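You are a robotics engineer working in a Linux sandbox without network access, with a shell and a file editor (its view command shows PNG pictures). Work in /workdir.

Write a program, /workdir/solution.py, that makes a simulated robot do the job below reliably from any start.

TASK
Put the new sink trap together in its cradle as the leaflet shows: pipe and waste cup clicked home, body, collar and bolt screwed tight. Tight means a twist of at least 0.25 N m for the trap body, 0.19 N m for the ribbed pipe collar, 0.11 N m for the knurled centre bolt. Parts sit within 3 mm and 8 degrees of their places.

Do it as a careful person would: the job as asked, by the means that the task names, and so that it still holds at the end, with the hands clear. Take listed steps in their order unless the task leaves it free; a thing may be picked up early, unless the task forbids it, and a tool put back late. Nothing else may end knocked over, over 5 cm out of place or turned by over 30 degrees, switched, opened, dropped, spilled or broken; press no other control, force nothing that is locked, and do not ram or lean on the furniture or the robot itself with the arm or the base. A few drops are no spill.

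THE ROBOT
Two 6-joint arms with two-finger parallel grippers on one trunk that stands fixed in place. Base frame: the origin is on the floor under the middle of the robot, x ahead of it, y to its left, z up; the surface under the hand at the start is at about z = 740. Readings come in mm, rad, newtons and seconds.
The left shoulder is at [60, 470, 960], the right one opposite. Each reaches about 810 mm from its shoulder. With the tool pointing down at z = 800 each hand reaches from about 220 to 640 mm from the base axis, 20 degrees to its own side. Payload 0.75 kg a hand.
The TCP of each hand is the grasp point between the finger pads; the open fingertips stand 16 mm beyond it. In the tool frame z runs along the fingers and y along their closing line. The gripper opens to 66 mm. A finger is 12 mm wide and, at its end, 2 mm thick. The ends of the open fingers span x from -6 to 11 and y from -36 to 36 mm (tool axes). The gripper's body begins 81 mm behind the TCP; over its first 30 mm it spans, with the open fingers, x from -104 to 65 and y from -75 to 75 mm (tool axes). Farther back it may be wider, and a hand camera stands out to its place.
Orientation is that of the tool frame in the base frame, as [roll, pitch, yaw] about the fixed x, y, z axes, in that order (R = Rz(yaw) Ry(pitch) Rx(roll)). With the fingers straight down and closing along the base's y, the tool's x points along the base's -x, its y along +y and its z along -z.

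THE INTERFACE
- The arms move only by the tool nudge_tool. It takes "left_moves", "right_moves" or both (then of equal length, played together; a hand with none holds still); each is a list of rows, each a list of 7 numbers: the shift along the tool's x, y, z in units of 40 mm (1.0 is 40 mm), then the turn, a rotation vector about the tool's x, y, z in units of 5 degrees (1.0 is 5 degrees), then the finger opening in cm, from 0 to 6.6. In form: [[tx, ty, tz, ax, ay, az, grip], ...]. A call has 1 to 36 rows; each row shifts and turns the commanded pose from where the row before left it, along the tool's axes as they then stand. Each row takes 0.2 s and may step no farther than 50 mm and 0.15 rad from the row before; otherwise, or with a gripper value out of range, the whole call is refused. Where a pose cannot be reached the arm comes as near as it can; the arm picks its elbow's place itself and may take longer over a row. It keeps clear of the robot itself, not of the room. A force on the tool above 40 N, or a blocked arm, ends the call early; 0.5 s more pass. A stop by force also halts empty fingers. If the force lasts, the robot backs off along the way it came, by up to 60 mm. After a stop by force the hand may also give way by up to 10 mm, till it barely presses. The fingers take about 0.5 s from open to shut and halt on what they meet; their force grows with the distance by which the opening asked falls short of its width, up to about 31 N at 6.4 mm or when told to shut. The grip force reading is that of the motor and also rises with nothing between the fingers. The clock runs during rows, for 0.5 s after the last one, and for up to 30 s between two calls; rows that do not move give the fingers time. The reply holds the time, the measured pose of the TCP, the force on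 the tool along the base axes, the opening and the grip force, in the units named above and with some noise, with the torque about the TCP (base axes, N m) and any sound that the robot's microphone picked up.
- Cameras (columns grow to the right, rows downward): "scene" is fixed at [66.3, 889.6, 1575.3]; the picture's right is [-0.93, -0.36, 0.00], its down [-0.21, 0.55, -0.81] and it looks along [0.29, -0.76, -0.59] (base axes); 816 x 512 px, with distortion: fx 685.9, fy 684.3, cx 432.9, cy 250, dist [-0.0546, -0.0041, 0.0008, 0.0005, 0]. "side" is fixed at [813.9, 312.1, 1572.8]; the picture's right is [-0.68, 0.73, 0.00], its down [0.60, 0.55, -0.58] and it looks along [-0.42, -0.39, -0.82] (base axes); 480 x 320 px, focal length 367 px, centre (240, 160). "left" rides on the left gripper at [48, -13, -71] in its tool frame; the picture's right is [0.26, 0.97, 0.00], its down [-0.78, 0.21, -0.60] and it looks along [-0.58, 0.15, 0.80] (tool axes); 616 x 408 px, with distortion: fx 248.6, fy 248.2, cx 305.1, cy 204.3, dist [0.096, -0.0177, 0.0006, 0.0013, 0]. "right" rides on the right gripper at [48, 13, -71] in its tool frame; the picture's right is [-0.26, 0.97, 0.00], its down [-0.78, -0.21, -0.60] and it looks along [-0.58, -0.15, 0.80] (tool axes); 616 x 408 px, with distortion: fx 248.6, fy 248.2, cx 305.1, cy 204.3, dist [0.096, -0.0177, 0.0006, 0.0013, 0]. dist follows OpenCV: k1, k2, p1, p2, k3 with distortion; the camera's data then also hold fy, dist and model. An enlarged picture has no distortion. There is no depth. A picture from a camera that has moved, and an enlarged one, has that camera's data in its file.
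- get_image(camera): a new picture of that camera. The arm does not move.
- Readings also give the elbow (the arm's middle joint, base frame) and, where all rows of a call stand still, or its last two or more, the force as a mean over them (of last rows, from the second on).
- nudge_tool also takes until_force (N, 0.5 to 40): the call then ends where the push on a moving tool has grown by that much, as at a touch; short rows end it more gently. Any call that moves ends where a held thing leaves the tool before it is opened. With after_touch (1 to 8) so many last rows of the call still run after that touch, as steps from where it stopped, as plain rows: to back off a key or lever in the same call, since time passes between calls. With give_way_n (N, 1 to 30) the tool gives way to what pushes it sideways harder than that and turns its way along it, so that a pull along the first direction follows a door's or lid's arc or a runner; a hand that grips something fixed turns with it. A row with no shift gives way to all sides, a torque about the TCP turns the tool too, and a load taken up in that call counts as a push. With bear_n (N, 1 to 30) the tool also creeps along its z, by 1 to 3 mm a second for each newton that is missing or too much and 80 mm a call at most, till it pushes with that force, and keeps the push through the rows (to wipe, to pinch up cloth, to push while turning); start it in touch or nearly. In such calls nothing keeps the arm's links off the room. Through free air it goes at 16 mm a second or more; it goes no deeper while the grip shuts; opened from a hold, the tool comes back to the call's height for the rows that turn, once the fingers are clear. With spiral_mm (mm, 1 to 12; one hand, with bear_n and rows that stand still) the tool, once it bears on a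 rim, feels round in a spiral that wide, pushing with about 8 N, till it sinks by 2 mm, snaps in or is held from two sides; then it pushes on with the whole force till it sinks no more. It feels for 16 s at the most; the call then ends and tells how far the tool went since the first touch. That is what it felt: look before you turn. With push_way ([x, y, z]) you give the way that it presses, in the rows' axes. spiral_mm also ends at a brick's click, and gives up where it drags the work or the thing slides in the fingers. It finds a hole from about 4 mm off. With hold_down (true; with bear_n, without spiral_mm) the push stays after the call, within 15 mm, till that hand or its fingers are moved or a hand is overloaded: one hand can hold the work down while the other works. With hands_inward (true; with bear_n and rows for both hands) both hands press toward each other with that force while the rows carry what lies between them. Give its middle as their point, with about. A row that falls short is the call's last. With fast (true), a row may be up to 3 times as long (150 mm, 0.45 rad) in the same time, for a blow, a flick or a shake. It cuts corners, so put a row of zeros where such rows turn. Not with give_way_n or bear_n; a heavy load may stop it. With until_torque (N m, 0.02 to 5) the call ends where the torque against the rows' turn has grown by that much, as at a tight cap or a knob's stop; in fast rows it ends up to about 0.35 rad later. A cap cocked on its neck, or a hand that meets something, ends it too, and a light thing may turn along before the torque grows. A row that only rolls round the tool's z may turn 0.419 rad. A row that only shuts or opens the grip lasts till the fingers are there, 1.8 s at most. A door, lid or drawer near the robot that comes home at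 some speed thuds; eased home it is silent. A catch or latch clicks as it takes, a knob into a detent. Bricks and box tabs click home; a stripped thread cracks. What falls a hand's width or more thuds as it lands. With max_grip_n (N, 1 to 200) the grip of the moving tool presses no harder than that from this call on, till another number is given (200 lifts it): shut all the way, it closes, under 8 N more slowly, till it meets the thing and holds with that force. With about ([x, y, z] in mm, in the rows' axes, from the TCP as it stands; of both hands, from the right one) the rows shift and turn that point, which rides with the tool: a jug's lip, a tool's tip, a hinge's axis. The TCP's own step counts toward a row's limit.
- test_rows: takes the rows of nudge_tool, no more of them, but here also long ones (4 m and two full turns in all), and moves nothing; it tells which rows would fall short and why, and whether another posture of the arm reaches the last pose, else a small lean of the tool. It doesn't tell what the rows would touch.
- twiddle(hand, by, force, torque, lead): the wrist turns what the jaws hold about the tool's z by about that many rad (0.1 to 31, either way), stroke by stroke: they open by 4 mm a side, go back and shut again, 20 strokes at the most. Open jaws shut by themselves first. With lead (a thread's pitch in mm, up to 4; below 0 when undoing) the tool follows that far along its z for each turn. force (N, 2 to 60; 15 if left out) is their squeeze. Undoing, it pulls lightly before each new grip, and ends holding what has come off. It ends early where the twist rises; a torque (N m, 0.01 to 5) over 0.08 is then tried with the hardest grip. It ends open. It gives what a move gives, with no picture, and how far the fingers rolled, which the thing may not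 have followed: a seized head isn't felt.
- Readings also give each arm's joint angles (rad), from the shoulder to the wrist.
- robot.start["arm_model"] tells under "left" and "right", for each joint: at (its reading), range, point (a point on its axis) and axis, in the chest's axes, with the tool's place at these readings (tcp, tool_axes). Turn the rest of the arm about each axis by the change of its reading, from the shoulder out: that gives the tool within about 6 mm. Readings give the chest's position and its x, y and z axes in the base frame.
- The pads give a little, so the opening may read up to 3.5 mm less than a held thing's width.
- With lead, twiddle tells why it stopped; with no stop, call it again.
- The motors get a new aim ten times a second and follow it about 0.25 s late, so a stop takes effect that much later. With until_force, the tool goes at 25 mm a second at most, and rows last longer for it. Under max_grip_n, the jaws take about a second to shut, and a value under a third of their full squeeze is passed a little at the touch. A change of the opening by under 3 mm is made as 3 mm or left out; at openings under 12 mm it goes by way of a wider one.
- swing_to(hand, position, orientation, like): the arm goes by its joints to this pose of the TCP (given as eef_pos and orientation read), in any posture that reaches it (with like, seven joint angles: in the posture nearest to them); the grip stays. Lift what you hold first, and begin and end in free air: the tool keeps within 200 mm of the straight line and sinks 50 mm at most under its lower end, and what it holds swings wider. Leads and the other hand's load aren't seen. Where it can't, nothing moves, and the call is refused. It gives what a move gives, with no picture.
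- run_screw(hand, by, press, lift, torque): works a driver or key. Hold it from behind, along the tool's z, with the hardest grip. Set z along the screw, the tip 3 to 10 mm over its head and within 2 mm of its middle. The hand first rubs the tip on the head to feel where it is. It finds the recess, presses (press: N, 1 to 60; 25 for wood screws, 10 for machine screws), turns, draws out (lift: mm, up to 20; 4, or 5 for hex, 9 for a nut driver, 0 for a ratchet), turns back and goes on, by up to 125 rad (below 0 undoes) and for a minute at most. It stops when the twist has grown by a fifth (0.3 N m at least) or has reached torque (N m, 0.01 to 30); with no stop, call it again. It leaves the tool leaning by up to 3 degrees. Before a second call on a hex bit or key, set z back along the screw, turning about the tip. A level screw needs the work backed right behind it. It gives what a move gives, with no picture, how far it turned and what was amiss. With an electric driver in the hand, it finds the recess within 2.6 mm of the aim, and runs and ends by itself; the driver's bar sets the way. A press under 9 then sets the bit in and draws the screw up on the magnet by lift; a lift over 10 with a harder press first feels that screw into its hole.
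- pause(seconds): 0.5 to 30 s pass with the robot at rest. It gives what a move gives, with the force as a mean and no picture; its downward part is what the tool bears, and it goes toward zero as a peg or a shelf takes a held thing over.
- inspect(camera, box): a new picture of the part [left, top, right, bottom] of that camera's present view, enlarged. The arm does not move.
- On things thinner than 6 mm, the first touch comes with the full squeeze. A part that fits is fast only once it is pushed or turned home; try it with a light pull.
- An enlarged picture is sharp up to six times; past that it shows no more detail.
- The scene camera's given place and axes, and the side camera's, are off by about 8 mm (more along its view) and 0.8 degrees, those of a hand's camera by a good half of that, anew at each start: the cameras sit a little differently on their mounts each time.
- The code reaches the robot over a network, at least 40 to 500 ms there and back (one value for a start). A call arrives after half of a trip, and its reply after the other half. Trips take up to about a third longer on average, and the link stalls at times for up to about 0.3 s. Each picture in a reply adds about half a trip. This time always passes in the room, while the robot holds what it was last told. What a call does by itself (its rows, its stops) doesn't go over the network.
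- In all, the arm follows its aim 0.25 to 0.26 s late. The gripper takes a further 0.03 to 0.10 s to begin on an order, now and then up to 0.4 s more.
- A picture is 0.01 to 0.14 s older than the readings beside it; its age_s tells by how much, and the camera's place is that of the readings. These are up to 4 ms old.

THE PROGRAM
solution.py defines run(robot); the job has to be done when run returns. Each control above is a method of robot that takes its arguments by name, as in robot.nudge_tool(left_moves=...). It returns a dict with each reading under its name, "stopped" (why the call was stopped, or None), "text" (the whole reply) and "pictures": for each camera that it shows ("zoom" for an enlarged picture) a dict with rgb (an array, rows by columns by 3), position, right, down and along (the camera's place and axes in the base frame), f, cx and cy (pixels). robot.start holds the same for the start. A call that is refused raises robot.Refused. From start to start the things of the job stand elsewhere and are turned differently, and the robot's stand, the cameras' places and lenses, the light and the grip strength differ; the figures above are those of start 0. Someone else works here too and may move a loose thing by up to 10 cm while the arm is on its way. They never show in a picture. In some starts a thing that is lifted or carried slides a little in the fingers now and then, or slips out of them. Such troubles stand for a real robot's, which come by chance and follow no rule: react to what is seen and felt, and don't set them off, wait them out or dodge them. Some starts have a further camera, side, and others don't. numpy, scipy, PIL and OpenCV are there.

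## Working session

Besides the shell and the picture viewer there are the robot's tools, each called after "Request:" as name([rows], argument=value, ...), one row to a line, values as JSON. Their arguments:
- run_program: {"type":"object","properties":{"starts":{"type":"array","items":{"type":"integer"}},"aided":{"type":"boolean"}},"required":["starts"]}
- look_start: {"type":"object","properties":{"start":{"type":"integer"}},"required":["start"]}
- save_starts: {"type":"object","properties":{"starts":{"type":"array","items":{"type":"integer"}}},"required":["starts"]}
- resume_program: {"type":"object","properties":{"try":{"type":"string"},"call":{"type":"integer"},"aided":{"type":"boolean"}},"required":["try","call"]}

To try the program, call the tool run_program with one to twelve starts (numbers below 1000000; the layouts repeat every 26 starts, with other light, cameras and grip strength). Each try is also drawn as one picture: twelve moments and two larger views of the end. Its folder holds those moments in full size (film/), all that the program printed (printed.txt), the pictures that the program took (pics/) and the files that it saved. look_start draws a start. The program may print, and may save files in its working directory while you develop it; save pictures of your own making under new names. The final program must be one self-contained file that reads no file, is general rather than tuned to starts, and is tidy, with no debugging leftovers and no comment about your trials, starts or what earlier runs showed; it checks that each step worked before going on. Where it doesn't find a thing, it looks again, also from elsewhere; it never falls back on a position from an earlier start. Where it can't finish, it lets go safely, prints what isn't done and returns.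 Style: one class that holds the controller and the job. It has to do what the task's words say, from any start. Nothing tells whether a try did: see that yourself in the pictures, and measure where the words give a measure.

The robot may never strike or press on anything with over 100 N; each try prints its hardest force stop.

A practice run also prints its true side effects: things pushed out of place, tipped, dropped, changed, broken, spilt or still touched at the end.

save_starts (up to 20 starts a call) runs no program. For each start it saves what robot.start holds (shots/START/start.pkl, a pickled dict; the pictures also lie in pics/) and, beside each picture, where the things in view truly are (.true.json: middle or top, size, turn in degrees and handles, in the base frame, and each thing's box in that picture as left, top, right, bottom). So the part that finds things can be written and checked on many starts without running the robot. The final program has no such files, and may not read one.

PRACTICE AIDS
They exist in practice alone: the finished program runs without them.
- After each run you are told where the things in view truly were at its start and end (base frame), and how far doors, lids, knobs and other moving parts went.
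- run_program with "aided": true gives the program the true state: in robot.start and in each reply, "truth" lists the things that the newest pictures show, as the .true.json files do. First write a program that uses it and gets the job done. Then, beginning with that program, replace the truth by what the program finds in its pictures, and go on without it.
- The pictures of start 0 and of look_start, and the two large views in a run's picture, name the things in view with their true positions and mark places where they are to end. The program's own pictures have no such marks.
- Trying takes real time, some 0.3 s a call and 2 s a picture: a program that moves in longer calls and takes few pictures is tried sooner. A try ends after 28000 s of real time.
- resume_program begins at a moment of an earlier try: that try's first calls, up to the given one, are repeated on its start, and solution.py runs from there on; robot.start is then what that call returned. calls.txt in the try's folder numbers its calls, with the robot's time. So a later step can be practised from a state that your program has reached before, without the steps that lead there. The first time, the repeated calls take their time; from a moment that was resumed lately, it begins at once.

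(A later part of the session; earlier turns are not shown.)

```bash
cd /workdir; cat src/f_control*
```

```text
# ---------------------------------------------------------------- the controller and the job

class Setback(Exception):
    """A step didn't go as it should."""


class TrapFitter:
    """Puts the trap together. One Kalman filter holds where the parts and cameras are and how each arm's true pose
    differs from its readings; every picture feeds it. The parts that are in their places make up the 'trap'."""

    def __init__(self, robot):
        self.robot, self.reply = robot, robot.start
        self.cameras = [name for name in robot.start['pictures'] if name not in HANDS]
        self.gains = {name: white_balance(picture) for name, picture in robot.start['pictures'].items()}
        self.first_views = {name: make_view(picture, self.gains[name]) for name, picture in robot.start['pictures'].items()}
        self.arms = {hand: Record(q=None, aim=None, sides=np.zeros(6), offsets=np.zeros(6), opening=OPEN, gap=OPEN,
                                  held=None) for hand in HANDS}
        self.solids = dict(SHAPES, board=BOARD, trap=BOWL)
        names = [(hand, piece) for hand in HANDS for piece in ('base', 'joints', 'tip')] + self.cameras + list(self.solids)
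        self.slots = {name: slice(6 * i, 6 * i + 6) for i, name in enumerate(names)}
        self.doubt = np.zeros((6 * len(names), 6 * len(names)))
        self.frames, self.done, self.clicks = {}, [], 0
        self.take_in(robot.start)
        for hand, arm in self.arms.items():
            arm.aim = arm.q + slack(arm.q, 0)
            arm.given_mount = inverse(self.read_pose(hand)) @ self.first_views[hand].given
            arm.mount = self.true_mount(self.first_views[hand], arm)
            self.assume((hand, 'base'), SHOULDERS[hand], freedom((3, 3, 4), 0.5, 0.5))
            self.assume((hand, 'joints'), np.eye(4), np.diag((1, 0.7, 0.7, 2.6, 2.2, 2.6)) * DEG)
            self.assume((hand, 'tip'), np.eye(4), freedom(0.7, 0.5, 0.3))
        for camera in self.cameras:
            self.assume(camera, self.first_views[camera].given, freedom((8, 8, 15), 0.9, 0.9))
        for camera, view in self.first_views.items():
            self.label(view, camera)

    # -------- readings

    def read_pose(self, hand):
        axes = Rotation.from_euler('xyz', self.reply[hand + '_orientation']).as_matrix()
        return pose(self.reply[hand + '_eef_pos'], axes)

    def take_in(self, reply):
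        """Keep a reply's readings. The joint angles are coarse, so the tool's pose sharpens them."""
        self.reply = reply
        self.clicks += 'snap' in reply.get('text', '')
        for hand, arm in self.arms.items():
            q = np.delete(reply[hand + '_joint angles'], 2) * JOINT_SIGNS[hand]
            tool = SHOULDERS[hand] @ links(q)[6]
            weight = np.repeat((1 / 0.1, 1 / 0.0015), 3)
            slopes = self.joint_leverage(SHOULDERS[hand], q, tool[:3, 3]) * weight[:, None]
            miss = difference(tool, self.read_pose(hand)) * weight
            q = q + np.linalg.solve(slopes.T @ slopes + np.eye(6) / 0.001 ** 2, slopes.T @ miss)
            if arm.q is not None:
                tip = self.slots[hand, 'tip']
                self.doubt[tip, tip] += freedom(0.3, 0.06, 0.06) ** 2 * min(1, norm(q - arm.q) / 0.5)
            arm.q, arm.gap = q, reply[hand + '_finger_gap']

    # -------- what is known of the arms and the things

    @staticmethod
    def true_mount(view, arm):
        """Where a hand's camera truly sits, from how it sees the open fingers."""
        view.pose = arm.given_mount
        found = fit(fingers(arm.gap), np.eye(4), [view], freedom(4.5, 0.35, 0.35))
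        return inverse(found.pose) @ arm.given_mount

    @staticmethod
    def joint_leverage(base, q, about):
        return np.array([leverage(base @ frame, about)[:, 3:] @ axis for frame, (_, axis) in zip(links(q), JOINTS)]).T

    def assume(self, name, frame, loose):
        """Start afresh on something's pose, with so much freedom along its own axes."""
        slot = self.slots[name]
        self.frames[name] = frame
        self.doubt[slot], self.doubt[:, slot] = 0, 0
        self.doubt[slot, slot] = loose @ loose.T

    def tool(self, hand, q=None):
        """The tool's true pose, now or at other joint readings."""
        arm = self.arms[hand]
        return self.frames[hand, 'base'] @ links((arm.q if q is None else q) + arm.offsets)[6] @ self.frames[hand, 'tip']

    def posture(self, hand, tools):
        """The joint readings at which the tool truly has these poses."""
        from_shoulder = inverse(self.frames[hand, 'base']) @ tools @ inverse(self.frames[hand, 'tip'])
        return postures(from_shoulder) - self.arms[hand].offsets

    def holder(self, name):
        return next((hand for hand, arm in self.arms.items() if arm.held == name), None)

    def where(self, name):
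        hand = self.holder(name)
        return self.tool(hand) @ self.frames[name] if hand else self.frames[name]

    def things(self, but=()):
        """The trap and the other parts whose places are known."""
        return [name for name in self.solids if name in self.frames and name not in ('board', *but)]

    def corners(self, name):
        return carry(self.where(name), outer_points(self.solids[name]))

    def loosen(self, name, shift, tilt, spin=0.0):
        """Allow for a thing having moved by about so many mm and degrees."""
        slot = self.slots[name]
        self.doubt[slot, slot] += freedom(shift, tilt, spin) ** 2

    def loosen_board(self, shift):
        """Allow for the board having slid by about so many mm, with all that lies on it."""
        slopes = np.zeros((len(self.doubt), 6))
        for name in ['board'] + self.things():
            if not self.holder(name):
                slopes[self.slots[name]] = inverse(leverage(self.frames[name], self.frames['board'][:3, 3]))
        slopes = slopes @ freedom((shift, shift, 0), 0, 0.15 * shift)
        self.doubt += slopes @ slopes.T

    def arm_slopes(self, hand, q, about):
        """How a point fixed to the hand depends on the filter's unknowns."""
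        slopes, base = np.zeros((6, len(self.doubt))), self.frames[hand, 'base']
        slopes[:, self.slots[hand, 'base']] = leverage(base, about)
        slopes[:, self.slots[hand, 'joints']] = self.joint_leverage(base, q + self.arms[hand].offsets, about)
        slopes[:, self.slots[hand, 'tip']] = leverage(self.tool(hand, q), about)
        return slopes

    def slopes(self, name, view, about):
        """How a thing's pose as a view sees it depends on the filter's unknowns."""
        slopes = np.zeros((6, len(self.doubt)))
        if view.camera in HANDS:
            slopes -= self.arm_slopes(view.camera, view.q[view.camera], about)
        else:
            slopes[:, self.slots[view.camera]] -= leverage(self.frames[view.camera], about)
        slopes[:, self.slots[name]] += leverage(self.seen_at(name, view), about)
        hand = self.holder(name)
        if hand:
            slopes += self.arm_slopes(hand, view.q[hand], about)
        return slopes

    def seen_at(self, name, view):
        hand = self.holder(name)
        return self.tool(hand, view.q[hand]) @ self.frames[name] if hand else self.frames[name]

    def amend(self, change):
        for name, slot in self.slots.items():
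            if name[1:] == ('joints',):
                self.arms[name[0]].offsets += change[slot]
            elif name in self.frames:
                self.frames[name] = self.frames[name] @ pose(change[slot][:3], turn(change[slot][3:]))

    # -------- looking

    def label(self, view, camera):
        """Note with a view how the arms stood when it was taken."""
        view.camera = camera
        view.q = {hand: arm.q for hand, arm in self.arms.items()}
        view.gaps = {hand: arm.gap for hand, arm in self.arms.items()}
        if camera in HANDS:
            tool = inverse(SHOULDERS[camera]) @ view.given @ inverse(self.arms[camera].given_mount)
            view.q[camera] = postures(tool)
        return self.orient(view)

    def orient(self, view):
        """Give a view its camera's pose as best known now."""
        camera = view.camera
        view.pose = self.tool(camera, view.q[camera]) @ self.arms[camera].mount if camera in HANDS else self.frames[camera]
        return view

    def look(self, camera, points=None, border=10):
        """A new picture; with points, enlarged to what lies within a border (mm) round them."""
        whole = Record(**vars(self.first_views[camera]))
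        whole.q = {hand: arm.q for hand, arm in self.arms.items()}
        self.orient(whole)
        box = None
        if points is not None and in_picture(whole, points).any():
            pixels = project(whole, points[(points - whole.pose[:3, 3]) @ whole.pose[:3, 2] > 10])
            margin = border / pixel_size(whole, points.mean(0))
            low, high = np.maximum(pixels.min(0) - margin, 0), np.minimum(pixels.max(0) + margin, whole.size)
            half = whole.size * np.clip(((high - low) / whole.size).max(), 1 / 6, 1) / 2
            middle = np.clip((low + high) / 2, half, whole.size - half)
            if half[0] < 0.42 * whole.size[0]:
                box = [int(value) for value in (*(middle - half), *(middle + half))]
        reply = self.robot.inspect(camera=camera, box=box) if box else self.robot.get_image(camera=camera)
        return self.label(make_view(reply['pictures']['zoom' if box else camera], self.gains[camera]), camera)

    def arm_solids(self, view):
        """The robot, as far as it can hide things in a view."""
        solids = []
        for hand, arm in self.arms.items():
            pieces = hand_solids(hand, view.gaps[hand])
            solids += placed(pieces[:2] if hand == view.camera else pieces, self.tool(hand, view.q[hand]))
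            frames = [self.frames[hand, 'base'] @ frame for frame in links(view.q[hand] + arm.offsets)]
            solids += placed([block((-35, -35, -30), (70, 35, 340), BLACK)], frames[1])
            solids += placed([block((-35, -35, -30), (35, 35, 320), BLACK)], frames[2])
        return solids

    def in_the_way(self, view, name):
        """What can hide a thing in a view."""
        solids = self.arm_solids(view) + placed(FITTINGS, self.frames['board'])
        for other in self.things(but=[name]):
            solids += placed(self.solids[other], self.seen_at(other, view))
        return solids

    def compare(self, view, name):
        """Fit a thing to a view within what the filter allows."""
        solids, at, others = self.solids[name], self.seen_at(name, self.orient(view)), self.in_the_way(view, name)
        points = outline(placed(solids, at), view, 8, others).points
        about = points.mean(0) if len(points) else at[:3, 3]
        slopes = self.slopes(name, view, about)
        depth = np.r_[0.003 * (about - view.pose[:3, 3]), 0, 0, 0]
        floor = freedom(0.06 + 0.3 * pixel_size(view, about), *[0.06 if name == 'board' else 0.25] * 2) ** 2
        prior = slopes @ self.doubt @ slopes.T + floor + np.outer(depth, depth)
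        found = fit(solids, at, [view], np.linalg.cholesky(prior), carry(inverse(at), about), others)
        found.prior, found.gain = prior, self.doubt @ slopes.T @ np.linalg.inv(prior)
        return found

    def see(self, view, name, least=0.45):
        """Whether a view shows a thing about where it is believed to be; if so, the filter learns from that."""
        found = self.compare(view, name)
        if found.score < least or found.count < 25 or found.strain > 40:
            return False
        self.amend(found.gain @ found.change)
        self.doubt -= found.gain @ (found.prior - found.spread) @ found.gain.T
        self.doubt = (self.doubt + self.doubt.T) / 2
        return True

    # -------- moving

    def play(self, hand, aims, **options):
        """Send the motors through these aims. True if nothing stopped them."""
        arm = self.arms[hand]
        stations = [links(arm.aim)[6]]
        for goal in links(aims)[6]:
            change = difference(stations[-1], goal)
            count = int(max(norm(change[:3]) / 45, norm(change[3:]) / 0.14)) + 1
            stations += [moved(stations[-1], change * k / count, stations[-1][:3, 3]) for k in range(1, count + 1)]
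        steps = inverse(np.array(stations[:-1])) @ np.array(stations[1:])
        rows = [[*(step[:3, 3] / 40), *(turn_vector(step) / (5 * DEG)), arm.opening / 10] for step in steps]
        for chunk in np.array_split(np.array(rows), -(-len(rows) // 36)):
            self.take_in(self.robot.nudge_tool(**{hand + '_moves': chunk.tolist()}, **options))
            if self.reply['stopped']:
                arm.aim, arm.sides = arm.q + slack(arm.q, 0), np.zeros(6)
                return False
        arm.aim = aims[-1]
        return True

    def follow(self, hand, path, rest=1, relax=False, **options):
        """Lead the joints through free air along a path, with their sag and friction made up for. Relaxed, they
        then stay where they are; otherwise they go on precisely, but creep."""
        arm = self.arms[hand]
        path = np.concatenate([path] + [path[-1:]] * (rest + 2 * relax))
        sides = []
        for step in np.diff(path, axis=0, prepend=[arm.q]):
            arm.sides = np.clip(arm.sides + step / 0.0005, -1, 1)
            sides.append(arm.sides)
        if relax:
            arm.sides = sides[-1] = np.zeros(6)
        if not self.play(hand, path + slack(path, np.array(sides)), **options):
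            return False
        arm.aim = arm.q + slack(arm.q, arm.sides)
        return np.abs(arm.q - path[-1]).max() < 0.1

    def bear(self, hand, tools, presses, **options):
        """Lead the tool through poses while it presses straight down with so many newtons at each."""
        arm, aims, last = self.arms[hand], [], self.arms[hand].q
        for q, press in zip(self.posture(hand, tools), presses + np.zeros(len(tools))):
            grip = carry(self.tool(hand, q), (3, 0, 8))
            lever = self.joint_leverage(self.frames[hand, 'base'], q + arm.offsets, grip)[2] / 1000
            arm.sides, last = np.clip(arm.sides + (q - last) / 0.002, -1, 1), q
            aims.append(q + slack(q, arm.sides) - press * lever / STIFFNESS)
        return self.play(hand, np.array(aims), **options)

    def glide(self, hand, goal, step=10.0, **options):
        """Go straight to a pose, by so many mm a row."""
        path = self.posture(hand, straight(self.tool(hand), goal, step))
        if leeway(path).min() < -0.12:
            raise Setback('a pose is out of reach')
        return self.follow(hand, path, **options)

    def steer(self, hand, shift):
        """Shift the tool by a little. The joints' friction is made up for by degrees, so that nothing overshoots."""
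        arm = self.arms[hand]
        step = self.posture(hand, shifted(self.tool(hand), shift)) - arm.q
        before, arm.sides = arm.sides, np.clip(arm.sides + step / 0.0015, -1, 1)
        if not self.play(hand, (arm.aim + step + slack(arm.q, arm.sides) - slack(arm.q, before))[None]):
            raise Setback('the hand was held up')

    def settle(self, hand, goal, within=1.2):
        """Close in on a pose till the tool is there within so many mm; whether it came that near, or nearly."""
        for _ in range(5):
            miss = goal[:3, 3] - self.tool(hand)[:3, 3]
            if norm(miss) < within:
                break
            self.steer(hand, 0.7 * miss / max(1, norm(miss) / 3))
        return norm(goal[:3, 3] - self.tool(hand)[:3, 3]) < 2 * within

    def lower(self, hand, point, goal, gate):
        """Bring a point that rides with the tool down to a goal in short steps, pressing lightly at the most. It waits
        to be lined up before it passes the gate, a height above the goal. Returns by how much it fell short."""
        pressed, miss = 0.0, carry(self.tool(hand), point) - goal
        for count in range(30):
            lined_up = norm(miss[:2]) < 0.45 + 0.02 * count or miss[2] < gate - 1
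            if pressed > 7 or (lined_up and abs(miss[2]) < 0.6) or (gate > 0 and miss[2] < 0):
                break
            if miss[2] > gate + 2 or not lined_up:
                down = np.clip(0.6 * (miss[2] - gate - min(gate + 0.3, 1.2)), -0.8 * (gate == 0), 3)
            else:
                down = min(miss[2] * 0.8, 1.5 if miss[2] > gate - 3 else 4)
            self.steer(hand, np.r_[-0.65 * miss[:2] / max(1, norm(miss[:2]) / 2), -down])
            height, miss = miss[2], carry(self.tool(hand), point) - goal
            pressed = max(0.0, pressed + down - (height - miss[2]))
        return miss[2]

    def set_fingers(self, hand, opening, force=200):
        arm = self.arms[hand]
        arm.opening = float(np.clip(opening, 0, OPEN))
        self.play(hand, arm.aim[None], max_grip_n=force)

    # -------- keeping clear

    def obstacles(self, but=()):
        solids = placed(BOARD + FITTINGS + SURROUNDINGS, self.frames['board'])
        for name in self.things(but):
            if not self.holder(name):
                solids += placed(self.solids[name], self.frames[name])
        return solids

    def arm_balls(self, hand, q, gap=None, load=True):
        """Balls that cover the hand, what it holds and the forearm, at each of some postures."""
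        arm = self.arms[hand]
        balls = hand_balls(hand, arm.gap if gap is None else gap)
        if arm.held and load:
            points = carry(self.frames[arm.held], outer_points(SHAPES[arm.held]))
            balls = np.r_[balls, np.c_[points, np.ones(len(points))]]
        forearm = self.frames[hand, 'base'] @ links(q + arm.offsets)[2]
        return np.concatenate([balls_at(self.tool(hand, q), balls),
                               balls_at(forearm, np.array([(0, 0, z, 36) for z in range(0, 300, 55)]))], -2)

    def room(self, hand, q):
        """How far each of the arm's balls is from the things, and lastly the arm from the other, at some postures."""
        balls = self.arm_balls(hand, q)
        other = self.arm_balls(OTHER[hand], self.arms[OTHER[hand]].q)
        large, other = balls[:, balls[0, :, 3] > 3, None], other[other[:, 3] > 3]
        apart = norm(large[..., :3] - other[:, :3]) - large[..., 3] - other[:, 3] - 25
        return np.c_[clearance(balls, self.obstacles()), apart.min((-1, -2))]

    def awkwardness(self, hand, tools, gap, solids, least):
        """What speaks against each of some poses of the tool; infinite where it is out of reach or hits a solid."""
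        q = self.posture(hand, tools)
        costs = np.full(q.shape[:-1], np.inf)
        within = leeway(q) > 0
        if within.any():
            q = q[within]
            balls = self.arm_balls(hand, q, gap, load=False)
            gaps = clearance(balls, solids, 26.0) - 0.2 * balls[..., 3] - least
            strain = np.maximum(0.45 - np.minimum(q - LOWEST, HIGHEST - q), 0)
            costs[within] = np.where(gaps.min(1) > 0, 0, np.inf) + 0.05 * (np.exp(-gaps / 4) * (4 + balls[..., 3])).sum(1) \
                + 8 * (strain ** 2).sum(1) + 0.04 * q[:, 3] ** 2 + 0.04 * q[:, 5] ** 2
        return costs

    def travel(self, hand, goal, make_way=True, **options):
        """Go to a pose by a way that keeps clear of everything; the other arm makes way if it has to."""
        arm = self.arms[hand]
        start, end = arm.q, self.posture(hand, goal)
        ends = self.room(hand, np.array([start, end]))
        in_the_way = make_way and norm(self.tool(OTHER[hand])[:3, 3] - PARKED[OTHER[hand]][:3, 3]) > 20

        def raised(q, up, back):
            tool = self.tool(hand, q)
            inward = unit((SHOULDERS[hand][:3, 3] - tool[:3, 3]) * (1, 1, 0))
            return np.clip(self.posture(hand, shifted(tool, up * Z + back * inward)), LOWEST, HIGHEST)

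        def route(corners):
            path = []
            for a, b in zip(corners, corners[1:]):
                tools = links(np.linspace(a, b, 12))[6][:, :3, 3]
                count = int(max(norm(np.diff(tools, axis=0)).sum() / 26, np.abs(b - a).max() / 0.1)) + 1
                path.append(np.linspace(a, b, count + 1)[1:])
            return np.concatenate(path)

        lifts = ((0, 0), (50, 0), (100, 0), (170, 20), (250, 50), (60, 100), (160, 150), (280, 180))
        routes = sorted((route([start] + [raised(q, *lift) for q, lift in zip((start, end), pair) if any(lift)] + [end])
                         for pair in itertools.product(lifts, lifts)), key=len)
        best, best_path = -np.inf, None
        for path in routes:
            places = self.tool(hand, np.r_[[start], path])[:, :3, 3]
            wanted = np.minimum(30, np.minimum(ends[0] + 0.2 * norm(places[1:] - places[0])[:, None],
                                               ends[1] + 0.2 * norm(places[1:] - places[-1])[:, None]))
            spare = (self.room(hand, path) - wanted).min()
            if spare > best:
                best, best_path = spare, path
            if best > -1:
                break
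        if in_the_way and (best < -1 or ends[1, -1] < 15):
            self.travel(OTHER[hand], PARKED[OTHER[hand]], make_way=False, relax=True)
            return self.travel(hand, goal, make_way=False, **options)
        if best < -6:
            raise Setback('there is no free way for the arm')
        if not self.follow(hand, best_path, **options):
            raise Setback('the arm was held up on its way')
```

```bash
cd /workdir; cat src/i_job*
```

```text
    # -------- handling

    def park(self, hand):
        self.travel(hand, PARKED[hand], relax=True)

    def check(self, camera, name):
        """Whether a close picture shows a part about where it is believed to be."""
        return self.see(self.look(camera, self.corners(name)), name)

    def look_at_trap(self, camera, name):
        """A close picture of a part at the trap, from which the trap is placed anew."""
        points = np.r_[self.corners('trap'), self.corners(name)]
        view = self.look(camera, points[points[:, 2] > self.where(name)[2, 3] - 90], 16)
        self.loosen_board(0.3)
        self.loosen('trap', (0.3, 0.3, 0.05), 0.15)
        if not self.see(view, 'trap') and self.compare(view, 'trap').count > 60:
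            self.loosen_board(4)
            self.see(view, 'trap')
        return view

    def check_at_trap(self, camera, name):
        return self.see(self.look_at_trap(camera, name), name)

    def close_on(self, hand, name):
        """Grip a part, and make sure that it is between the fingers."""
        width = PARTS[name].width
        self.set_fingers(hand, width - 3 if name == 'washer' else 0)
        if not max(width - 4, 2) < self.arms[hand].gap < width + 2:
            raise Setback(f'the fingers did not close on the {name}')

    def open_from(self, hand, name):
        """Ease off and let go of a part."""
        arm, at = self.arms[hand], self.where(name)
        self.bear(hand, self.tool(hand)[None], 0)
        if arm.held:
            arm.held = None
            self.assume(name, at, freedom(1.5, 3, 2 * (name == 'body')))
        self.set_fingers(hand, 13 if name in BY_THE_WALL else self.opening(name))
        arm.aim = arm.q + slack(arm.q, arm.sides)

    def withdraw(self, hand):
        self.glide(hand, self.stand_off(self.tool(hand)), relax=True)

    def take(self, hand, name, grip):
        """Pick a part up with a grip; False if a close look shows that it lies otherwise than was planned for."""
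        arm = self.arms[hand]
        arm.opening = self.opening(name)
        self.travel(hand, self.stand_off(self.frames[name] @ grip), rest=2)
        self.loosen(name, (2, 2, 0.5), 1 if lean(self.frames[name]) < 2 * DEG else 5, 3 * (name == 'body'))
        for share in (0.35, 0):
            if not self.check(hand, name):
                raise Setback(f'the {name} is not where it was')
            if not np.isfinite(self.handling_costs(hand, name, self.frames[name], grip[None], self.obstacles([name]))[0]):
                return False
            self.glide(hand, self.stand_off(self.frames[name] @ grip, share), 8, rest=2)
        if not self.settle(hand, self.frames[name] @ grip):
            raise Setback(f'the fingers did not get round the {name}')
        self.close_on(hand, name)
        self.assume(name, inverse(self.tool(hand)) @ self.frames[name], freedom(1.5, 4, 3 * (name == 'body')))
        arm.held = name
        self.glide(hand, shifted(self.tool(hand), 30 * Z))
        if not self.check(hand, name):
            raise Setback(f'the {name} did not come up')
        return True

    def best_spin(self, hand, name, at, rise):
        """The turn about its own axis with which the held part is best brought to a pose."""
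        spins = spun(Z, np.r_[0, 4, -4] * DEG if name == 'body' else AZIMUTHS)
        costs = self.handling_costs(hand, name, at, spins @ inverse(self.frames[name]), self.obstacles(), rise, leniency=3)
        if not np.isfinite(costs.min()):
            raise Setback(f'the {name} is held so that it cannot be placed')
        return spins[0 if name == 'body' and np.isfinite(costs[0]) else costs.argmin()]

    def put_down(self, hand, name, at):
        """Set the held part down on the board."""
        at = at @ self.best_spin(hand, name, at, 30)
        self.travel(hand, shifted(at, 25 * Z) @ inverse(self.frames[name]), rest=2)
        self.loosen(name, 0.5, 2, 1 * (name == 'body'))
        self.see(self.look(hand), 'board')
        if not self.check(hand, name):
            raise Setback(f'the {name} has left the hand')
        self.glide(hand, shifted(at, 7 * Z) @ inverse(self.frames[name]), 5)
        foot = self.where(name)[:3, 3] - (self.corners(name)[:, 2].min() - BOARD_Z + 1) * Z
        self.lower(hand, self.frames[name][:3, 3], foot, 20)
        self.open_from(hand, name)
        self.withdraw(hand)
        if not self.check(hand, name):
            raise Setback(f'the {name} did not stay where it was put')

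    def fetch(self, name, aside=False):
        """Get a part into a hand so that it can be fitted, or only set it aside."""
        for _ in range(6):
            plan = self.plan(name, aside)
            if not np.isfinite(plan.cost):
                raise Setback(f'there is no way to take the {name}')
            if self.take(plan.hand, name, plan.grip):
                if plan.stop is not None:
                    self.put_down(plan.hand, name, plan.stop)
                if aside or plan.stop is None:
                    return
        raise Setback(f'the {name} could not be taken')

    # -------- fitting

    def offset(self, name):
        """How high a part's foot is on the trap's axis, how far beside it, and how much the part leans."""
        local = inverse(self.frames['trap']) @ self.where(name)
        return local[2, 3], norm(local[:2, 3]), lean(local)

    def engaged(self, name):
        height, beside, tilt = self.offset(name)
        return beside < 6 and tilt < 25 * DEG and PARTS[name].seat - 4 < height < PARTS[name].entry + 12

    def seated(self, name):
        height, beside, tilt = self.offset(name)
        return abs(height - PARTS[name].seat) < 1.3 and beside < 2.5 and tilt < 2.5 * DEG

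    def watch(self, worker, name, tools):
        """Bring the other hand's camera to the side of where the worker's hand will be."""
        part = PARTS[name]
        busy = [solid for tool in tools for solid in placed(hand_solids(worker, OPEN), tool)]
        if not self.face(OTHER[worker], self.on_axis(name, part.drop)[:3, 3], 260, 17 * DEG, busy):
            raise Setback('there is no place to watch from')

    def insert(self, hand, name):
        """Line the held part up over the trap, lower it in and let go."""
        part, watcher = PARTS[name], OTHER[hand]
        spin = self.best_spin(hand, name, self.on_axis(name, part.drop + 1.5), part.entry - part.drop + 20)

        def tool_at(height):
            return self.on_axis(name, height) @ spin @ inverse(self.frames[name])

        def lower_to(height, gate):
            return self.lower(hand, self.frames[name][:3, 3], self.on_axis(name, height)[:3, 3], gate)

        self.watch(hand, name, [tool_at(part.drop), self.stand_off(tool_at(part.entry))])
        self.travel(hand, tool_at(part.entry + 24), rest=2)
        for _ in range(4):
            self.loosen(name, 1, 3, 2 * (name == 'body'))
            if not any([self.check_at_trap(camera, name) for camera in (hand, watcher)]):
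                raise Setback(f'the {name} has left the hand')
            self.glide(hand, tool_at(part.entry + 8), 5, rest=2)
            self.loosen(name, 0.2, 0.3)
            self.check_at_trap(watcher, name)
            if name in BY_THE_WALL:
                # The fingertips have to stay above the rim, or they would push it over as they open.
                tips = carry(inverse(self.frames[name]), [(-2, 0, 16), (8, 0, 16)])[:, 2].min()
                lower_to(part.entry + 1.2 - tips, 0)
                break
            height = max(part.drop, part.entry - 6)
            lower_to(height, part.entry - height)
            self.loosen(name, 0.7, 2)
            if self.check_at_trap(watcher, name) and self.offset(name)[0] < part.entry - 1.5 and self.offset(name)[1] < 3:
                lower_to(part.drop, 99)
                break
            self.glide(hand, shifted(self.tool(hand), 22 * Z), 5, rest=2)
        else:
            raise Setback(f'the {name} does not go in')
        self.open_from(hand, name)
        self.withdraw(hand)
        self.find_on_trap(name, (watcher, hand), part.rest)

    def find_on_trap(self, name, cameras, expected):
        """See how far a part has gone onto the trap."""
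        part = PARTS[name]
        yaw = spun(Z, heading(self.where(name)[:3, 0]) - heading(self.on_axis(name, 0)[:3, 0]))
        self.assume(name, self.on_axis(name, expected) @ yaw, freedom((0.7, 0.7, 1), 1, 4 * (name == 'body')))
        views = [self.look_at_trap(camera, name) for camera in cameras]
        trials = []
        for height in np.r_[expected, np.arange(part.seat, part.entry + 4, 7)]:
            self.assume(name, self.on_axis(name, height) @ yaw,
                        freedom((1, 1, 3.5), 6, 6 * (name == 'body')) * (0.4 if height == expected else 1))
            found = self.compare(views[0], name)
            self.assume(name, found.pose, freedom(0.7, 1.5, 3 * (name == 'body')))
            trials.append(((found.score + self.compare(views[1], name).score) / 2, found.pose))
            if trials[-1][0] > part.clear:
                break
        self.assume(name, max(trials, key=lambda trial: trial[0])[1], freedom(0.7, 1.5, 3 * (name == 'body')))
        if not any([self.see(view, name) for view in views]):
            raise Setback(f'the {name} is not on the trap')

    def tamp(self, name):
        """Push a part that hangs askew down to its seat with both fingertips."""
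        part, section, up = PARTS[name], SHAPES[name][0].corners, self.where(name)[:3, 2]
        gap, tips = 2 * section[:, 0].max() - 6, np.array([8, 0, 16])
        poses = spun(Z, AZIMUTHS) @ tool_axes(0, np.arange(10, 56, 5)[:, None] * DEG) @ pose(-tips)
        high, low = (self.on_axis(None, height + section[:, 1].max()) for height in (self.offset(name)[0] + 16, part.seat))
        costs = np.array([sum(self.awkwardness(hand, at @ poses, gap + 6, self.obstacles([name]), -2) for at in (high, low))
                          for hand in HANDS]) + 8 * ((low @ poses)[..., :3, 1] @ unit(np.cross(Z, up))) ** 2
        if not np.isfinite(costs.min()):
            raise Setback(f'there is no room to work on the {name}')
        side, *index = np.unravel_index(costs.argmin(), costs.shape)
        hand, tool = HANDS[side], poses[tuple(index)]
        self.watch(hand, name, [low @ tool, self.stand_off(high @ tool)])
        self.arms[hand].opening = gap
        self.travel(hand, shifted(high @ tool, 15 * Z), rest=2)
        self.check_at_trap(hand, name)
        high, low = (self.on_axis(None, height + section[:, 1].max()) for height in (self.offset(name)[0] + 14, part.seat))
        self.glide(hand, high @ tool, 5, rest=2)
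        self.lower(hand, tips, low[:3, 3] + Z, high[2, 3] - low[2, 3] - 8)
        self.glide(hand, high @ tool, 5)
        self.withdraw(hand)
        self.find_on_trap(name, (OTHER[hand], hand), part.seat)

    def press(self, hand, name):
        """Push a gripped part home, a little harder each time, till it clicks."""
        goal, clicks = shifted(self.tool(hand), -1.5 * Z), self.clicks
        for force in range(4, 28, 2):
            self.bear(hand, np.array([goal, goal]), force)
            if self.clicks > clicks:
                break
        self.bear(hand, np.array([goal, goal]), np.array([force / 2, 1]))
        return self.clicks > clicks

    def stroke(self, hand, name, angle, idle, careful):
        """Turn a gripped part clockwise by an angle, or till it is tight; idle collects the torques of turning freely."""
        part, start, at = PARTS[name], self.tool(hand), self.on_axis(name, self.offset(name)[0])
        done, twist = 0.0, 0.0
        self.bear(hand, start[None], 4)
        while done < angle - 1e-6 and twist < part.twist * TIGHTER:
            step = min(angle - done, (7.5 if twist < 0.08 else 3) * DEG if careful else angle)
            angles = -np.linspace(done, done + step, int(step / (6 * DEG)) + 2)[1:]
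            path = [shifted(turned(start, a * at[:3, 2], at[:3, 3]), part.pitch * a / (2 * np.pi) * Z) for a in angles]
            if not self.bear(hand, np.array(path), 4):
                raise Setback(f'the hand was held up while turning the {name}')
            done += step
            idle.append(self.reply[hand + '_ft_torque'][2])
            twist = idle[-1] - np.median([IDLE_TORQUE] * 2 + idle)
        change = turn_vector(self.tool(hand) @ inverse(start))[2]
        self.frames[name] = self.frames[name] @ pose(part.pitch * change / (2 * np.pi) * Z, turn(change * Z))
        self.loosen(name, 0.15, 0.2, 2 * (name == 'body'))
        return twist

    def screw(self, hand, name, grips):
        """Screw a part down, stroke by stroke, till it is tight."""
        part, idle, angle = PARTS[name], [], (len(grips) - 1) * AZIMUTHS[1]
        for count in range(int(1.6 * (part.rest - part.seat) / part.pitch * 2 * np.pi / angle) + 6):
            left = self.offset(name)[0] - part.seat - part.pitch * angle / (2 * np.pi)
            twist = self.stroke(hand, name, angle, idle, careful=left < 1.2)
            if twist >= part.twist * TIGHTER:
                return True
            self.open_from(hand, name)
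            tools = self.on_axis(None, self.offset(name)[0]) @ grips[::-1]
            self.follow(hand, self.posture(hand, tools), rest=2)
            if count % 3 == 1:
                self.loosen(name, (0.2, 0.2, 0.6), 0.3)
                if not self.check_at_trap(OTHER[hand], name):
                    raise Setback(f'the {name} is not on its thread')
            self.close_on(hand, name)
        return False

    def fasten(self, name):
        """Take a part that rests on the trap, and click it home or screw it tight."""
        _, hand, grips = self.sweep(name, self.obstacles([name]))
        if not hand:
            raise Setback(f'there is no room to work on the {name}')
        at = self.on_axis(None, self.offset(name)[0])
        self.watch(hand, name, np.r_[at @ grips[::4], self.stand_off(at @ grips[[0, -1]])])
        self.arms[hand].opening = self.opening(name)
        self.travel(hand, self.stand_off(at @ grips[0]), rest=2)
        self.check_at_trap(hand, name)
        tool = self.on_axis(None, self.offset(name)[0]) @ grips[0]
        self.glide(hand, tool, 8, rest=2)
        self.settle(hand, tool)
        self.close_on(hand, name)
        fast = self.press(hand, name) if name in CLICKED else self.screw(hand, name, grips)
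        self.open_from(hand, name)
        self.withdraw(hand)
        self.find_on_trap(name, (OTHER[hand], hand), PARTS[name].seat)
        if not fast:
            raise Setback(f'the {name} did not become fast')

    def join(self, name):
        """Make a part that sits in its place a piece of the trap."""
        if not self.seated(name):
            raise Setback(f'the {name} is not in its place')
        yaw = heading((inverse(self.frames['trap']) @ self.frames.pop(name))[:3, 0])
        self.solids['trap'] = self.solids['trap'] + placed(SHAPES[name], pose(PARTS[name].seat * Z, turn(yaw * Z)))
        self.done.append(name)

    def install(self, name):
        self.fetch(name)
        self.insert(self.holder(name), name)
        if PARTS[name].pitch or name in CLICKED:
            self.fasten(name)
        elif not self.seated(name):
            self.tamp(name)
        self.join(name)
```

```bash
cd /workdir; cat src/g_job* src/h_plan*
```

```text
    # -------- finding things

    def face(self, hand, point, distance, steepness, solids=()):
        """Bring a hand's camera to where it sees a point clear of the fingers, from about so far and so steeply."""
        azimuths, steep, far = np.meshgrid(AZIMUTHS, steepness + np.arange(-20, 21, 10) * DEG, (1, 0.8, 1.25))
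        axes = tool_axes(azimuths, np.pi / 2 - steep - (9 if steepness > 30 * DEG else 16) * DEG)
        sight = np.stack([np.cos(azimuths) * np.cos(steep), np.sin(azimuths) * np.cos(steep), -np.sin(steep)], -1)
        tools = shifted(axes, point - distance * far[..., None] * sight - (axes @ self.arms[hand].mount)[..., :3, 3])
        costs = self.awkwardness(hand, tools, OPEN, self.obstacles() + list(solids), least=8) + 10 * np.log(far) ** 2 \
            + 8 * (steep - steepness) ** 2 + wrap(azimuths - heading(point - SHOULDERS[hand][:3, 3])) ** 2
        if np.isfinite(costs.min()):
            self.arms[hand].opening = OPEN
            self.travel(hand, tools[np.unravel_index(costs.argmin(), costs.shape)], relax=True)
        return np.isfinite(costs.min())

    def find_board(self):
        """Find the board by its colour, and from it and the bowl how the cameras truly stand."""
        views = [self.first_views[camera] for camera in self.cameras]
        self.assume('board', teal_board(views), freedom((25, 25, 0), 0, 2))
        self.solids['board'] = BOARD + BOWL
        if not any([self.see(view, 'board', 0.5) for view in views + [self.first_views[hand] for hand in HANDS]]):
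            raise Setback('the board is not in sight')

    def find_bowl(self, views):
        self.solids['board'] = BOARD
        self.assume('trap', self.frames['board'], freedom((1.5, 1.5, 0.1), 0.2))
        board, trap = self.slots['board'], self.slots['trap']
        self.doubt[trap] += self.doubt[board]
        self.doubt[:, trap] += self.doubt[:, board]
        if not any([self.see(view, 'trap') for view in views if in_picture(view, self.frames['trap'][:3, 3], 40)]):
            raise Setback('the bowl is not in its cradle')

    def view_of(self, place, reach, steepness=65 * DEG):
        """A picture of what lies within a reach (mm) of a place, by the nearer of the free hands that can."""
        for hand in sorted(HANDS, key=lambda hand: norm(place - SHOULDERS[hand][:3, 3])):
            if not self.arms[hand].held and self.face(hand, place, 160 + 2.2 * reach, steepness):
                return [self.look(hand, place + SQUARE * reach, 15)]
        return []

    def overview(self, steepness):
        """Pictures that show the board and the table round it, piece by piece."""
        views = []
        for side in (1, -1):
            for x, y in ((-215, 110), (-70, 110), (75, 110), (75, 320), (-70, 320), (-215, 320)):
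                for view in self.view_of(carry(self.frames['board'], (x, y * side, 20)), 110, steepness - 0.001 * x):
                    self.see(self.look(view.camera) if x == -70 else view, 'board')
                    views.append(view)
        return views

    def level_at(self, name, place):
        """The height of what a part would stand on at a place."""
        local = carry(inverse(self.frames['board']), place)[:2]
        if name in RAILS and norm(local - RAILS[name][:2]) < 12:
            return BOARD_Z + RAIL_HEIGHT
        return BOARD_Z if ((local > BOARD_LOW[:2]) & (local < BOARD_HIGH[:2])).all() else TABLE_Z

    def try_out(self, name, at, views):
        """Fit a part to the first view from a rough pose, standing level if that suits as well, and rate it in all."""
        spin = 10 * (name == 'body')
        if spin:
            rated = [scan(SHAPES[name], view, at @ spun(Z, AZIMUTHS[::2]), 5) for view in views]
            at = rated[0][np.argmax(np.sum([[score for score, *_ in row] for row in rated if row], 0))][1]
        self.assume(name, at, freedom(4, 12, spin))
        found, loose = self.compare(views[0], name), freedom(1.5, 3, spin / 2)
        if lean(found.pose) < 35 * DEG:
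            middle = carry(found.pose, SHAPES[name][0].middle)
            level = self.level_at(name, middle)
            foot = ground(views[0], project(views[0], middle), level + SHAPES[name][0].middle[2])[0]
            standing = freedom((2, 2, 0.1), 0.1, spin / 2)
            self.assume(name, pose((*foot[:2], level), turn(heading(found.pose[:3, 0]) * Z)), standing)
            upright = self.compare(views[0], name)
            if upright.score > found.score - 0.05:
                found, loose = upright, standing
        self.assume(name, found.pose, loose)
        fits = [found] + [self.compare(view, name) for view in views[1:]]
        counts = np.array([fit_.seen for fit_ in fits])
        score = counts @ [fit_.score for fit_ in fits] / max(counts.sum(), 0.8)
        if abs(self.corners(name)[:, 2].min() - BOARD_Z) > 18:
            score = 0
        del self.frames[name]
        return Record(score=score, pose=found.pose, loose=loose, views=views)

    def make_out(self, name, views, spots):
        """The trial that suits the views best, of a part in any attitude at any free place near some spots."""
        self.frames.pop(name, None)
        solid, trials = SHAPES[name][0], [Record(score=0.0)]
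        taken = [piece for other in self.things() for piece in placed(self.solids[other], self.where(other))]
        middles = [carry(piece.at, piece.middle) for piece in taken]

        def likeliest(finds, count):
            chosen = []
            for _, at, view in sorted(finds, key=lambda find: -find[0]):
                middle = carry(at, solid.middle)
                sight = np.c_[middle + np.outer((-15, 0, 15), unit(view.pose[:3, 3] - middle)), np.zeros(3)]
                if len(chosen) < count and clearance(sight, taken).min() > 9 and \
                        all(norm(middle - other) > 25 for other in middles) and \
                        all(norm(middle - other[0]) > 40 for other in chosen):
                    chosen.append((middle, at, view))
            return chosen

        def sure(middle, at, view):
            further = [other for other in views if other is not view and in_picture(other, middle, 40)]
            further.sort(key=lambda other: unit(middle - other.pose[:3, 3]) @ unit(middle - view.pose[:3, 3]))
            trials.append(self.try_out(name, at, [view] + further[:2]))
            return trials[-1].score > PARTS[name].clear

        places = likeliest([find for view in views for find in scan(
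            [solid], view, pose(spots[in_picture(self.orient(view), spots, -150)]), 45)], 7)
        if not any(sure(*place) for place in places[:3]):
            for tilts, (_, at, view) in itertools.product(((10, 40), (65, 105), (150, 180)), places):
                if any(sure(*place) for place in likeliest(
                        scan([solid], view, shifted(attitudes(solid, *tilts), at[:3, 3]), 20 + 0.3 * tilts[0]), 1)):
                    break
        return max(trials, key=lambda trial: trial.score)

    def recognise(self, name, views, spots):
        """Whether the views show a part near one of the spots; a doubtful find gets a closer look."""
        trial = self.make_out(name, views, spots)
        if 0.4 < trial.score < PARTS[name].clear:
            middle = carry(trial.pose, SHAPES[name][0].middle)
            closer = [view for steepness in (65, 40) for view in self.view_of(middle, 55, steepness * DEG)]
            trial = self.make_out(name, closer, np.array([[*middle[:2], BOARD_Z]]))
        if trial.score < PARTS[name].clear - 0.14:
            return False
        if name in REVERSIBLE and lean(trial.pose) > 90 * DEG:
            trial.pose = trial.pose @ turned(np.eye(4), np.pi * X, SHAPES[name][0].middle)
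        self.assume(name, trial.pose, trial.loose)
        for view in trial.views:
            self.see(view, name)
        return True

    def survey(self, names):
        """Search the whole table for some parts, from other angles if need be."""
        spots = np.stack(np.meshgrid(np.arange(-240, 160, 90), np.arange(-450, 451, 90), 0), -1).reshape(-1, 3)
        for steepness in (62, 48, 72):
            views = self.overview(steepness * DEG)
            if 'trap' not in self.frames:
                self.find_bowl(views)
            names = [name for name in names if not self.recognise(name, views, carry(self.frames['board'], spots))]
            if not names:
                return
        raise Setback('not found: ' + ', '.join(names))

    def find(self, name, near):
        """Search for a part round a place, then everywhere."""
        self.frames.pop(name, None)
        place = np.r_[near[:2], BOARD_Z]
        spots = place + np.stack(np.meshgrid(*[(-90, 0, 90)] * 2, 0), -1).reshape(-1, 3)
        if not self.recognise(name, self.view_of(place, 130), spots):
            self.survey([name])

    # -------- planning

    @staticmethod
    def grips(name):
        """Poses of the tool that hold a part, in its frame, by kind and azimuth, and what speaks against each kind."""
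        part = PARTS[name]
        if name in BY_THE_WALL:
            radius = SHAPES[name][0].corners[:, 0].mean()
            kinds = [(pose((0, side * radius, rise)) @ tool_axes(0, tilt) @ pose((-8, 0, -part.depth)), rise + 2 * tilt ** 2)
                     for side in (1, -1) for rise in (0, 1.3) for tilt in TILTS[(TILTS >= 0) & (TILTS < 1)]]
        else:
            kinds = [(pose(part.height * Z) @ tool_axes(0, tilt) @ pose(offset), cost + 0.5 * tilt ** 2) for tilt in TILTS
                     for offset, cost in (((-3, 0, -part.depth), 0), ((-3 - 3 * np.sign(tilt), 0, -14.5), 3))]
        poses, costs = map(np.array, zip(*kinds))
        return spun(Z, AZIMUTHS) @ poses[:, None], costs[:, None]

    @staticmethod
    def opening(name):
        return min(OPEN, PARTS[name].width + 14)

    @staticmethod
    def stand_off(tools, share=1.0):
        """Where the tool waits and looks before it closes in."""
        return shifted(tools, 45 * share * unit(Z - tools[..., :3, 2]))

    def on_axis(self, name, height):
        """A part's pose on the trap's axis, with its foot at a height; the body is turned as its thread begins."""
        trap = self.frames['trap']
        yaw = heading(self.frames['board'][:3, 0]) + (SPOUT - BODY_TURN) * (name == 'body')
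        return pose(carry(trap, height * Z), turn(swing(Z, trap[:3, 2])) @ turn(yaw * Z))

    def trap_before(self, name):
        """The trap as it will stand when it is a part's turn, with room for the spout to swing."""
        solids = placed(BOWL, self.frames['trap'])
        for earlier in itertools.takewhile(lambda other: other != name, PARTS):
            solids += placed(SHAPES[earlier], self.on_axis(earlier, PARTS[earlier].seat))
        return solids

    def handling_costs(self, hand, name, at, grips, solids, rise=30, leniency=0):
        """What speaks against each of some grips for taking a part from a pose, or for leaving it there."""
        tools, own = at @ grips, placed(SHAPES[name], at)
        costs = np.where(tools[..., 2, 2] < -0.25, 0.0, np.inf)
        for poses, gap, things, least, weight in ((tools, self.opening(name), solids + own, 0.5, 0.5),
                                                  (tools, PARTS[name].width, solids, -0.5, 0.3),
                                                  (shifted(tools, rise * Z), PARTS[name].width, solids, 0, 0.3),
                                                  (self.stand_off(tools), self.opening(name), solids + own, 2, 0.2)):
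            left = np.isfinite(costs)
            costs[left] += weight * self.awkwardness(hand, poses[left], gap, things, least - leniency)
        return costs

    def fitting_costs(self, hand, name, grips, solids):
        part = PARTS[name]
        return 1.5 * self.handling_costs(hand, name, self.on_axis(name, part.drop + 1.5), grips, solids, part.entry - part.drop + 20)

    def stops(self, name):
        """Poses in which a part could be set down on the board, away from the other things."""
        board, now = self.frames['board'], self.where(name)
        local = np.stack(np.meshgrid(np.arange(-165, 70, 15), np.arange(-315, 316, 15), 0), -1).reshape(-1, 3)
        local = local[(local[:, 0] < -100) | (np.abs(local[:, 1]) > 170 + 0.7 * local[:, 0])]
        places = carry(board, local)
        things = [solid for other in self.things(but=[name]) for solid in placed(self.solids[other], self.where(other))]
        spare = clearance(np.c_[places + 8 * Z, np.zeros(len(places))], things + placed(FITTINGS, board), 95.0)
        spots = []
        for k in np.argsort(0.04 * norm(local) - spare):
            if spare[k] > SHAPES[name][0].radius + 15 and all(norm(places[k] - spot) > 110 for spot in spots):
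                spots.append(places[k])
        yaws = spun(Z, AZIMUTHS[::6])
        stops = [shifted(axes, spot) for spot in spots[:6] for axes in (yaws if name == 'body' else yaws[:1])]
        if lean(now) > 50 * DEG:
            middle = carry(now, SHAPES[name][0].middle)
            lying = shifted(now, -np.r_[middle[:2], self.corners(name)[:, 2].min()])
            stops += [shifted(axes @ lying, spot) for spot in spots[:4] for axes in yaws]
        return stops

    def plan(self, name, aside=False, ignored=()):
        """The best hand and grip to take a part with, and the pose in which to set it down first, if that is needed
        to get it to the trap or is asked for."""
        grips, kinds = self.grips(name)
        now = self.obstacles([name, *ignored])
        later = self.obstacles(['trap', name, *ignored]) + self.trap_before(name)

        def either_way(costs):
            return costs if name == 'body' else costs.min(-1, keepdims=True)

        def carrying(first, second):
            return kinds + first + either_way(second)

        taking = np.array([self.handling_costs(hand, name, self.where(name), grips, now) for hand in HANDS])
        fitting = np.array([self.fitting_costs(hand, name, grips, self.trap_before(name) if aside else later) for hand in HANDS])
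        options = [(carrying(taking, fitting) + (np.inf if aside else 0), None)]
        if options[0][0].min() > 2 * DETOUR and np.isfinite(taking).any():
            stops = self.stops(name)
            there = [np.array([self.handling_costs(hand, name, stop, grips, later) for hand in HANDS]) for stop in stops]
            onward = [carrying(costs, fitting).min() for costs in there]
            for stop, costs, direct in zip(stops, there, onward):
                indirect = [carrying(costs, other).min() + DETOUR + rest for other, rest in zip(there, onward)]
                options.append((carrying(taking, costs) + DETOUR + min(direct, *indirect), stop))
        costs, stop = min(options, key=lambda option: option[0].min())
        side, *index = np.unravel_index(costs.argmin(), costs.shape)
        return Record(cost=costs.min(), hand=HANDS[side], grip=grips[tuple(index)], stop=stop)

    def sweep(self, name, solids):
        """The hand, and the grips in their order, with which a part on the trap's axis is best turned or pressed."""
        part, best = PARTS[name], (np.inf, None, None)
        grips = self.grips(name)[0][np.flatnonzero((TILTS >= 0) & (TILTS < 1.1)) * 2]
        for hand in HANDS:
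            costs = self.handling_costs(hand, name, self.on_axis(None, part.seat), grips, solids, part.rest - part.seat)
            for count in range(4, 15) if part.pitch else (1,):
                worst = np.max([np.roll(costs, -k, 1) for k in range(count)], 0) - 3 * np.log(count)
                kind, first = np.unravel_index(worst.argmin(), worst.shape)
                if worst.min() < best[0]:
                    best = worst.min(), hand, grips[kind, (first + np.arange(count)[::-1]) % len(AZIMUTHS)]
        return best
```

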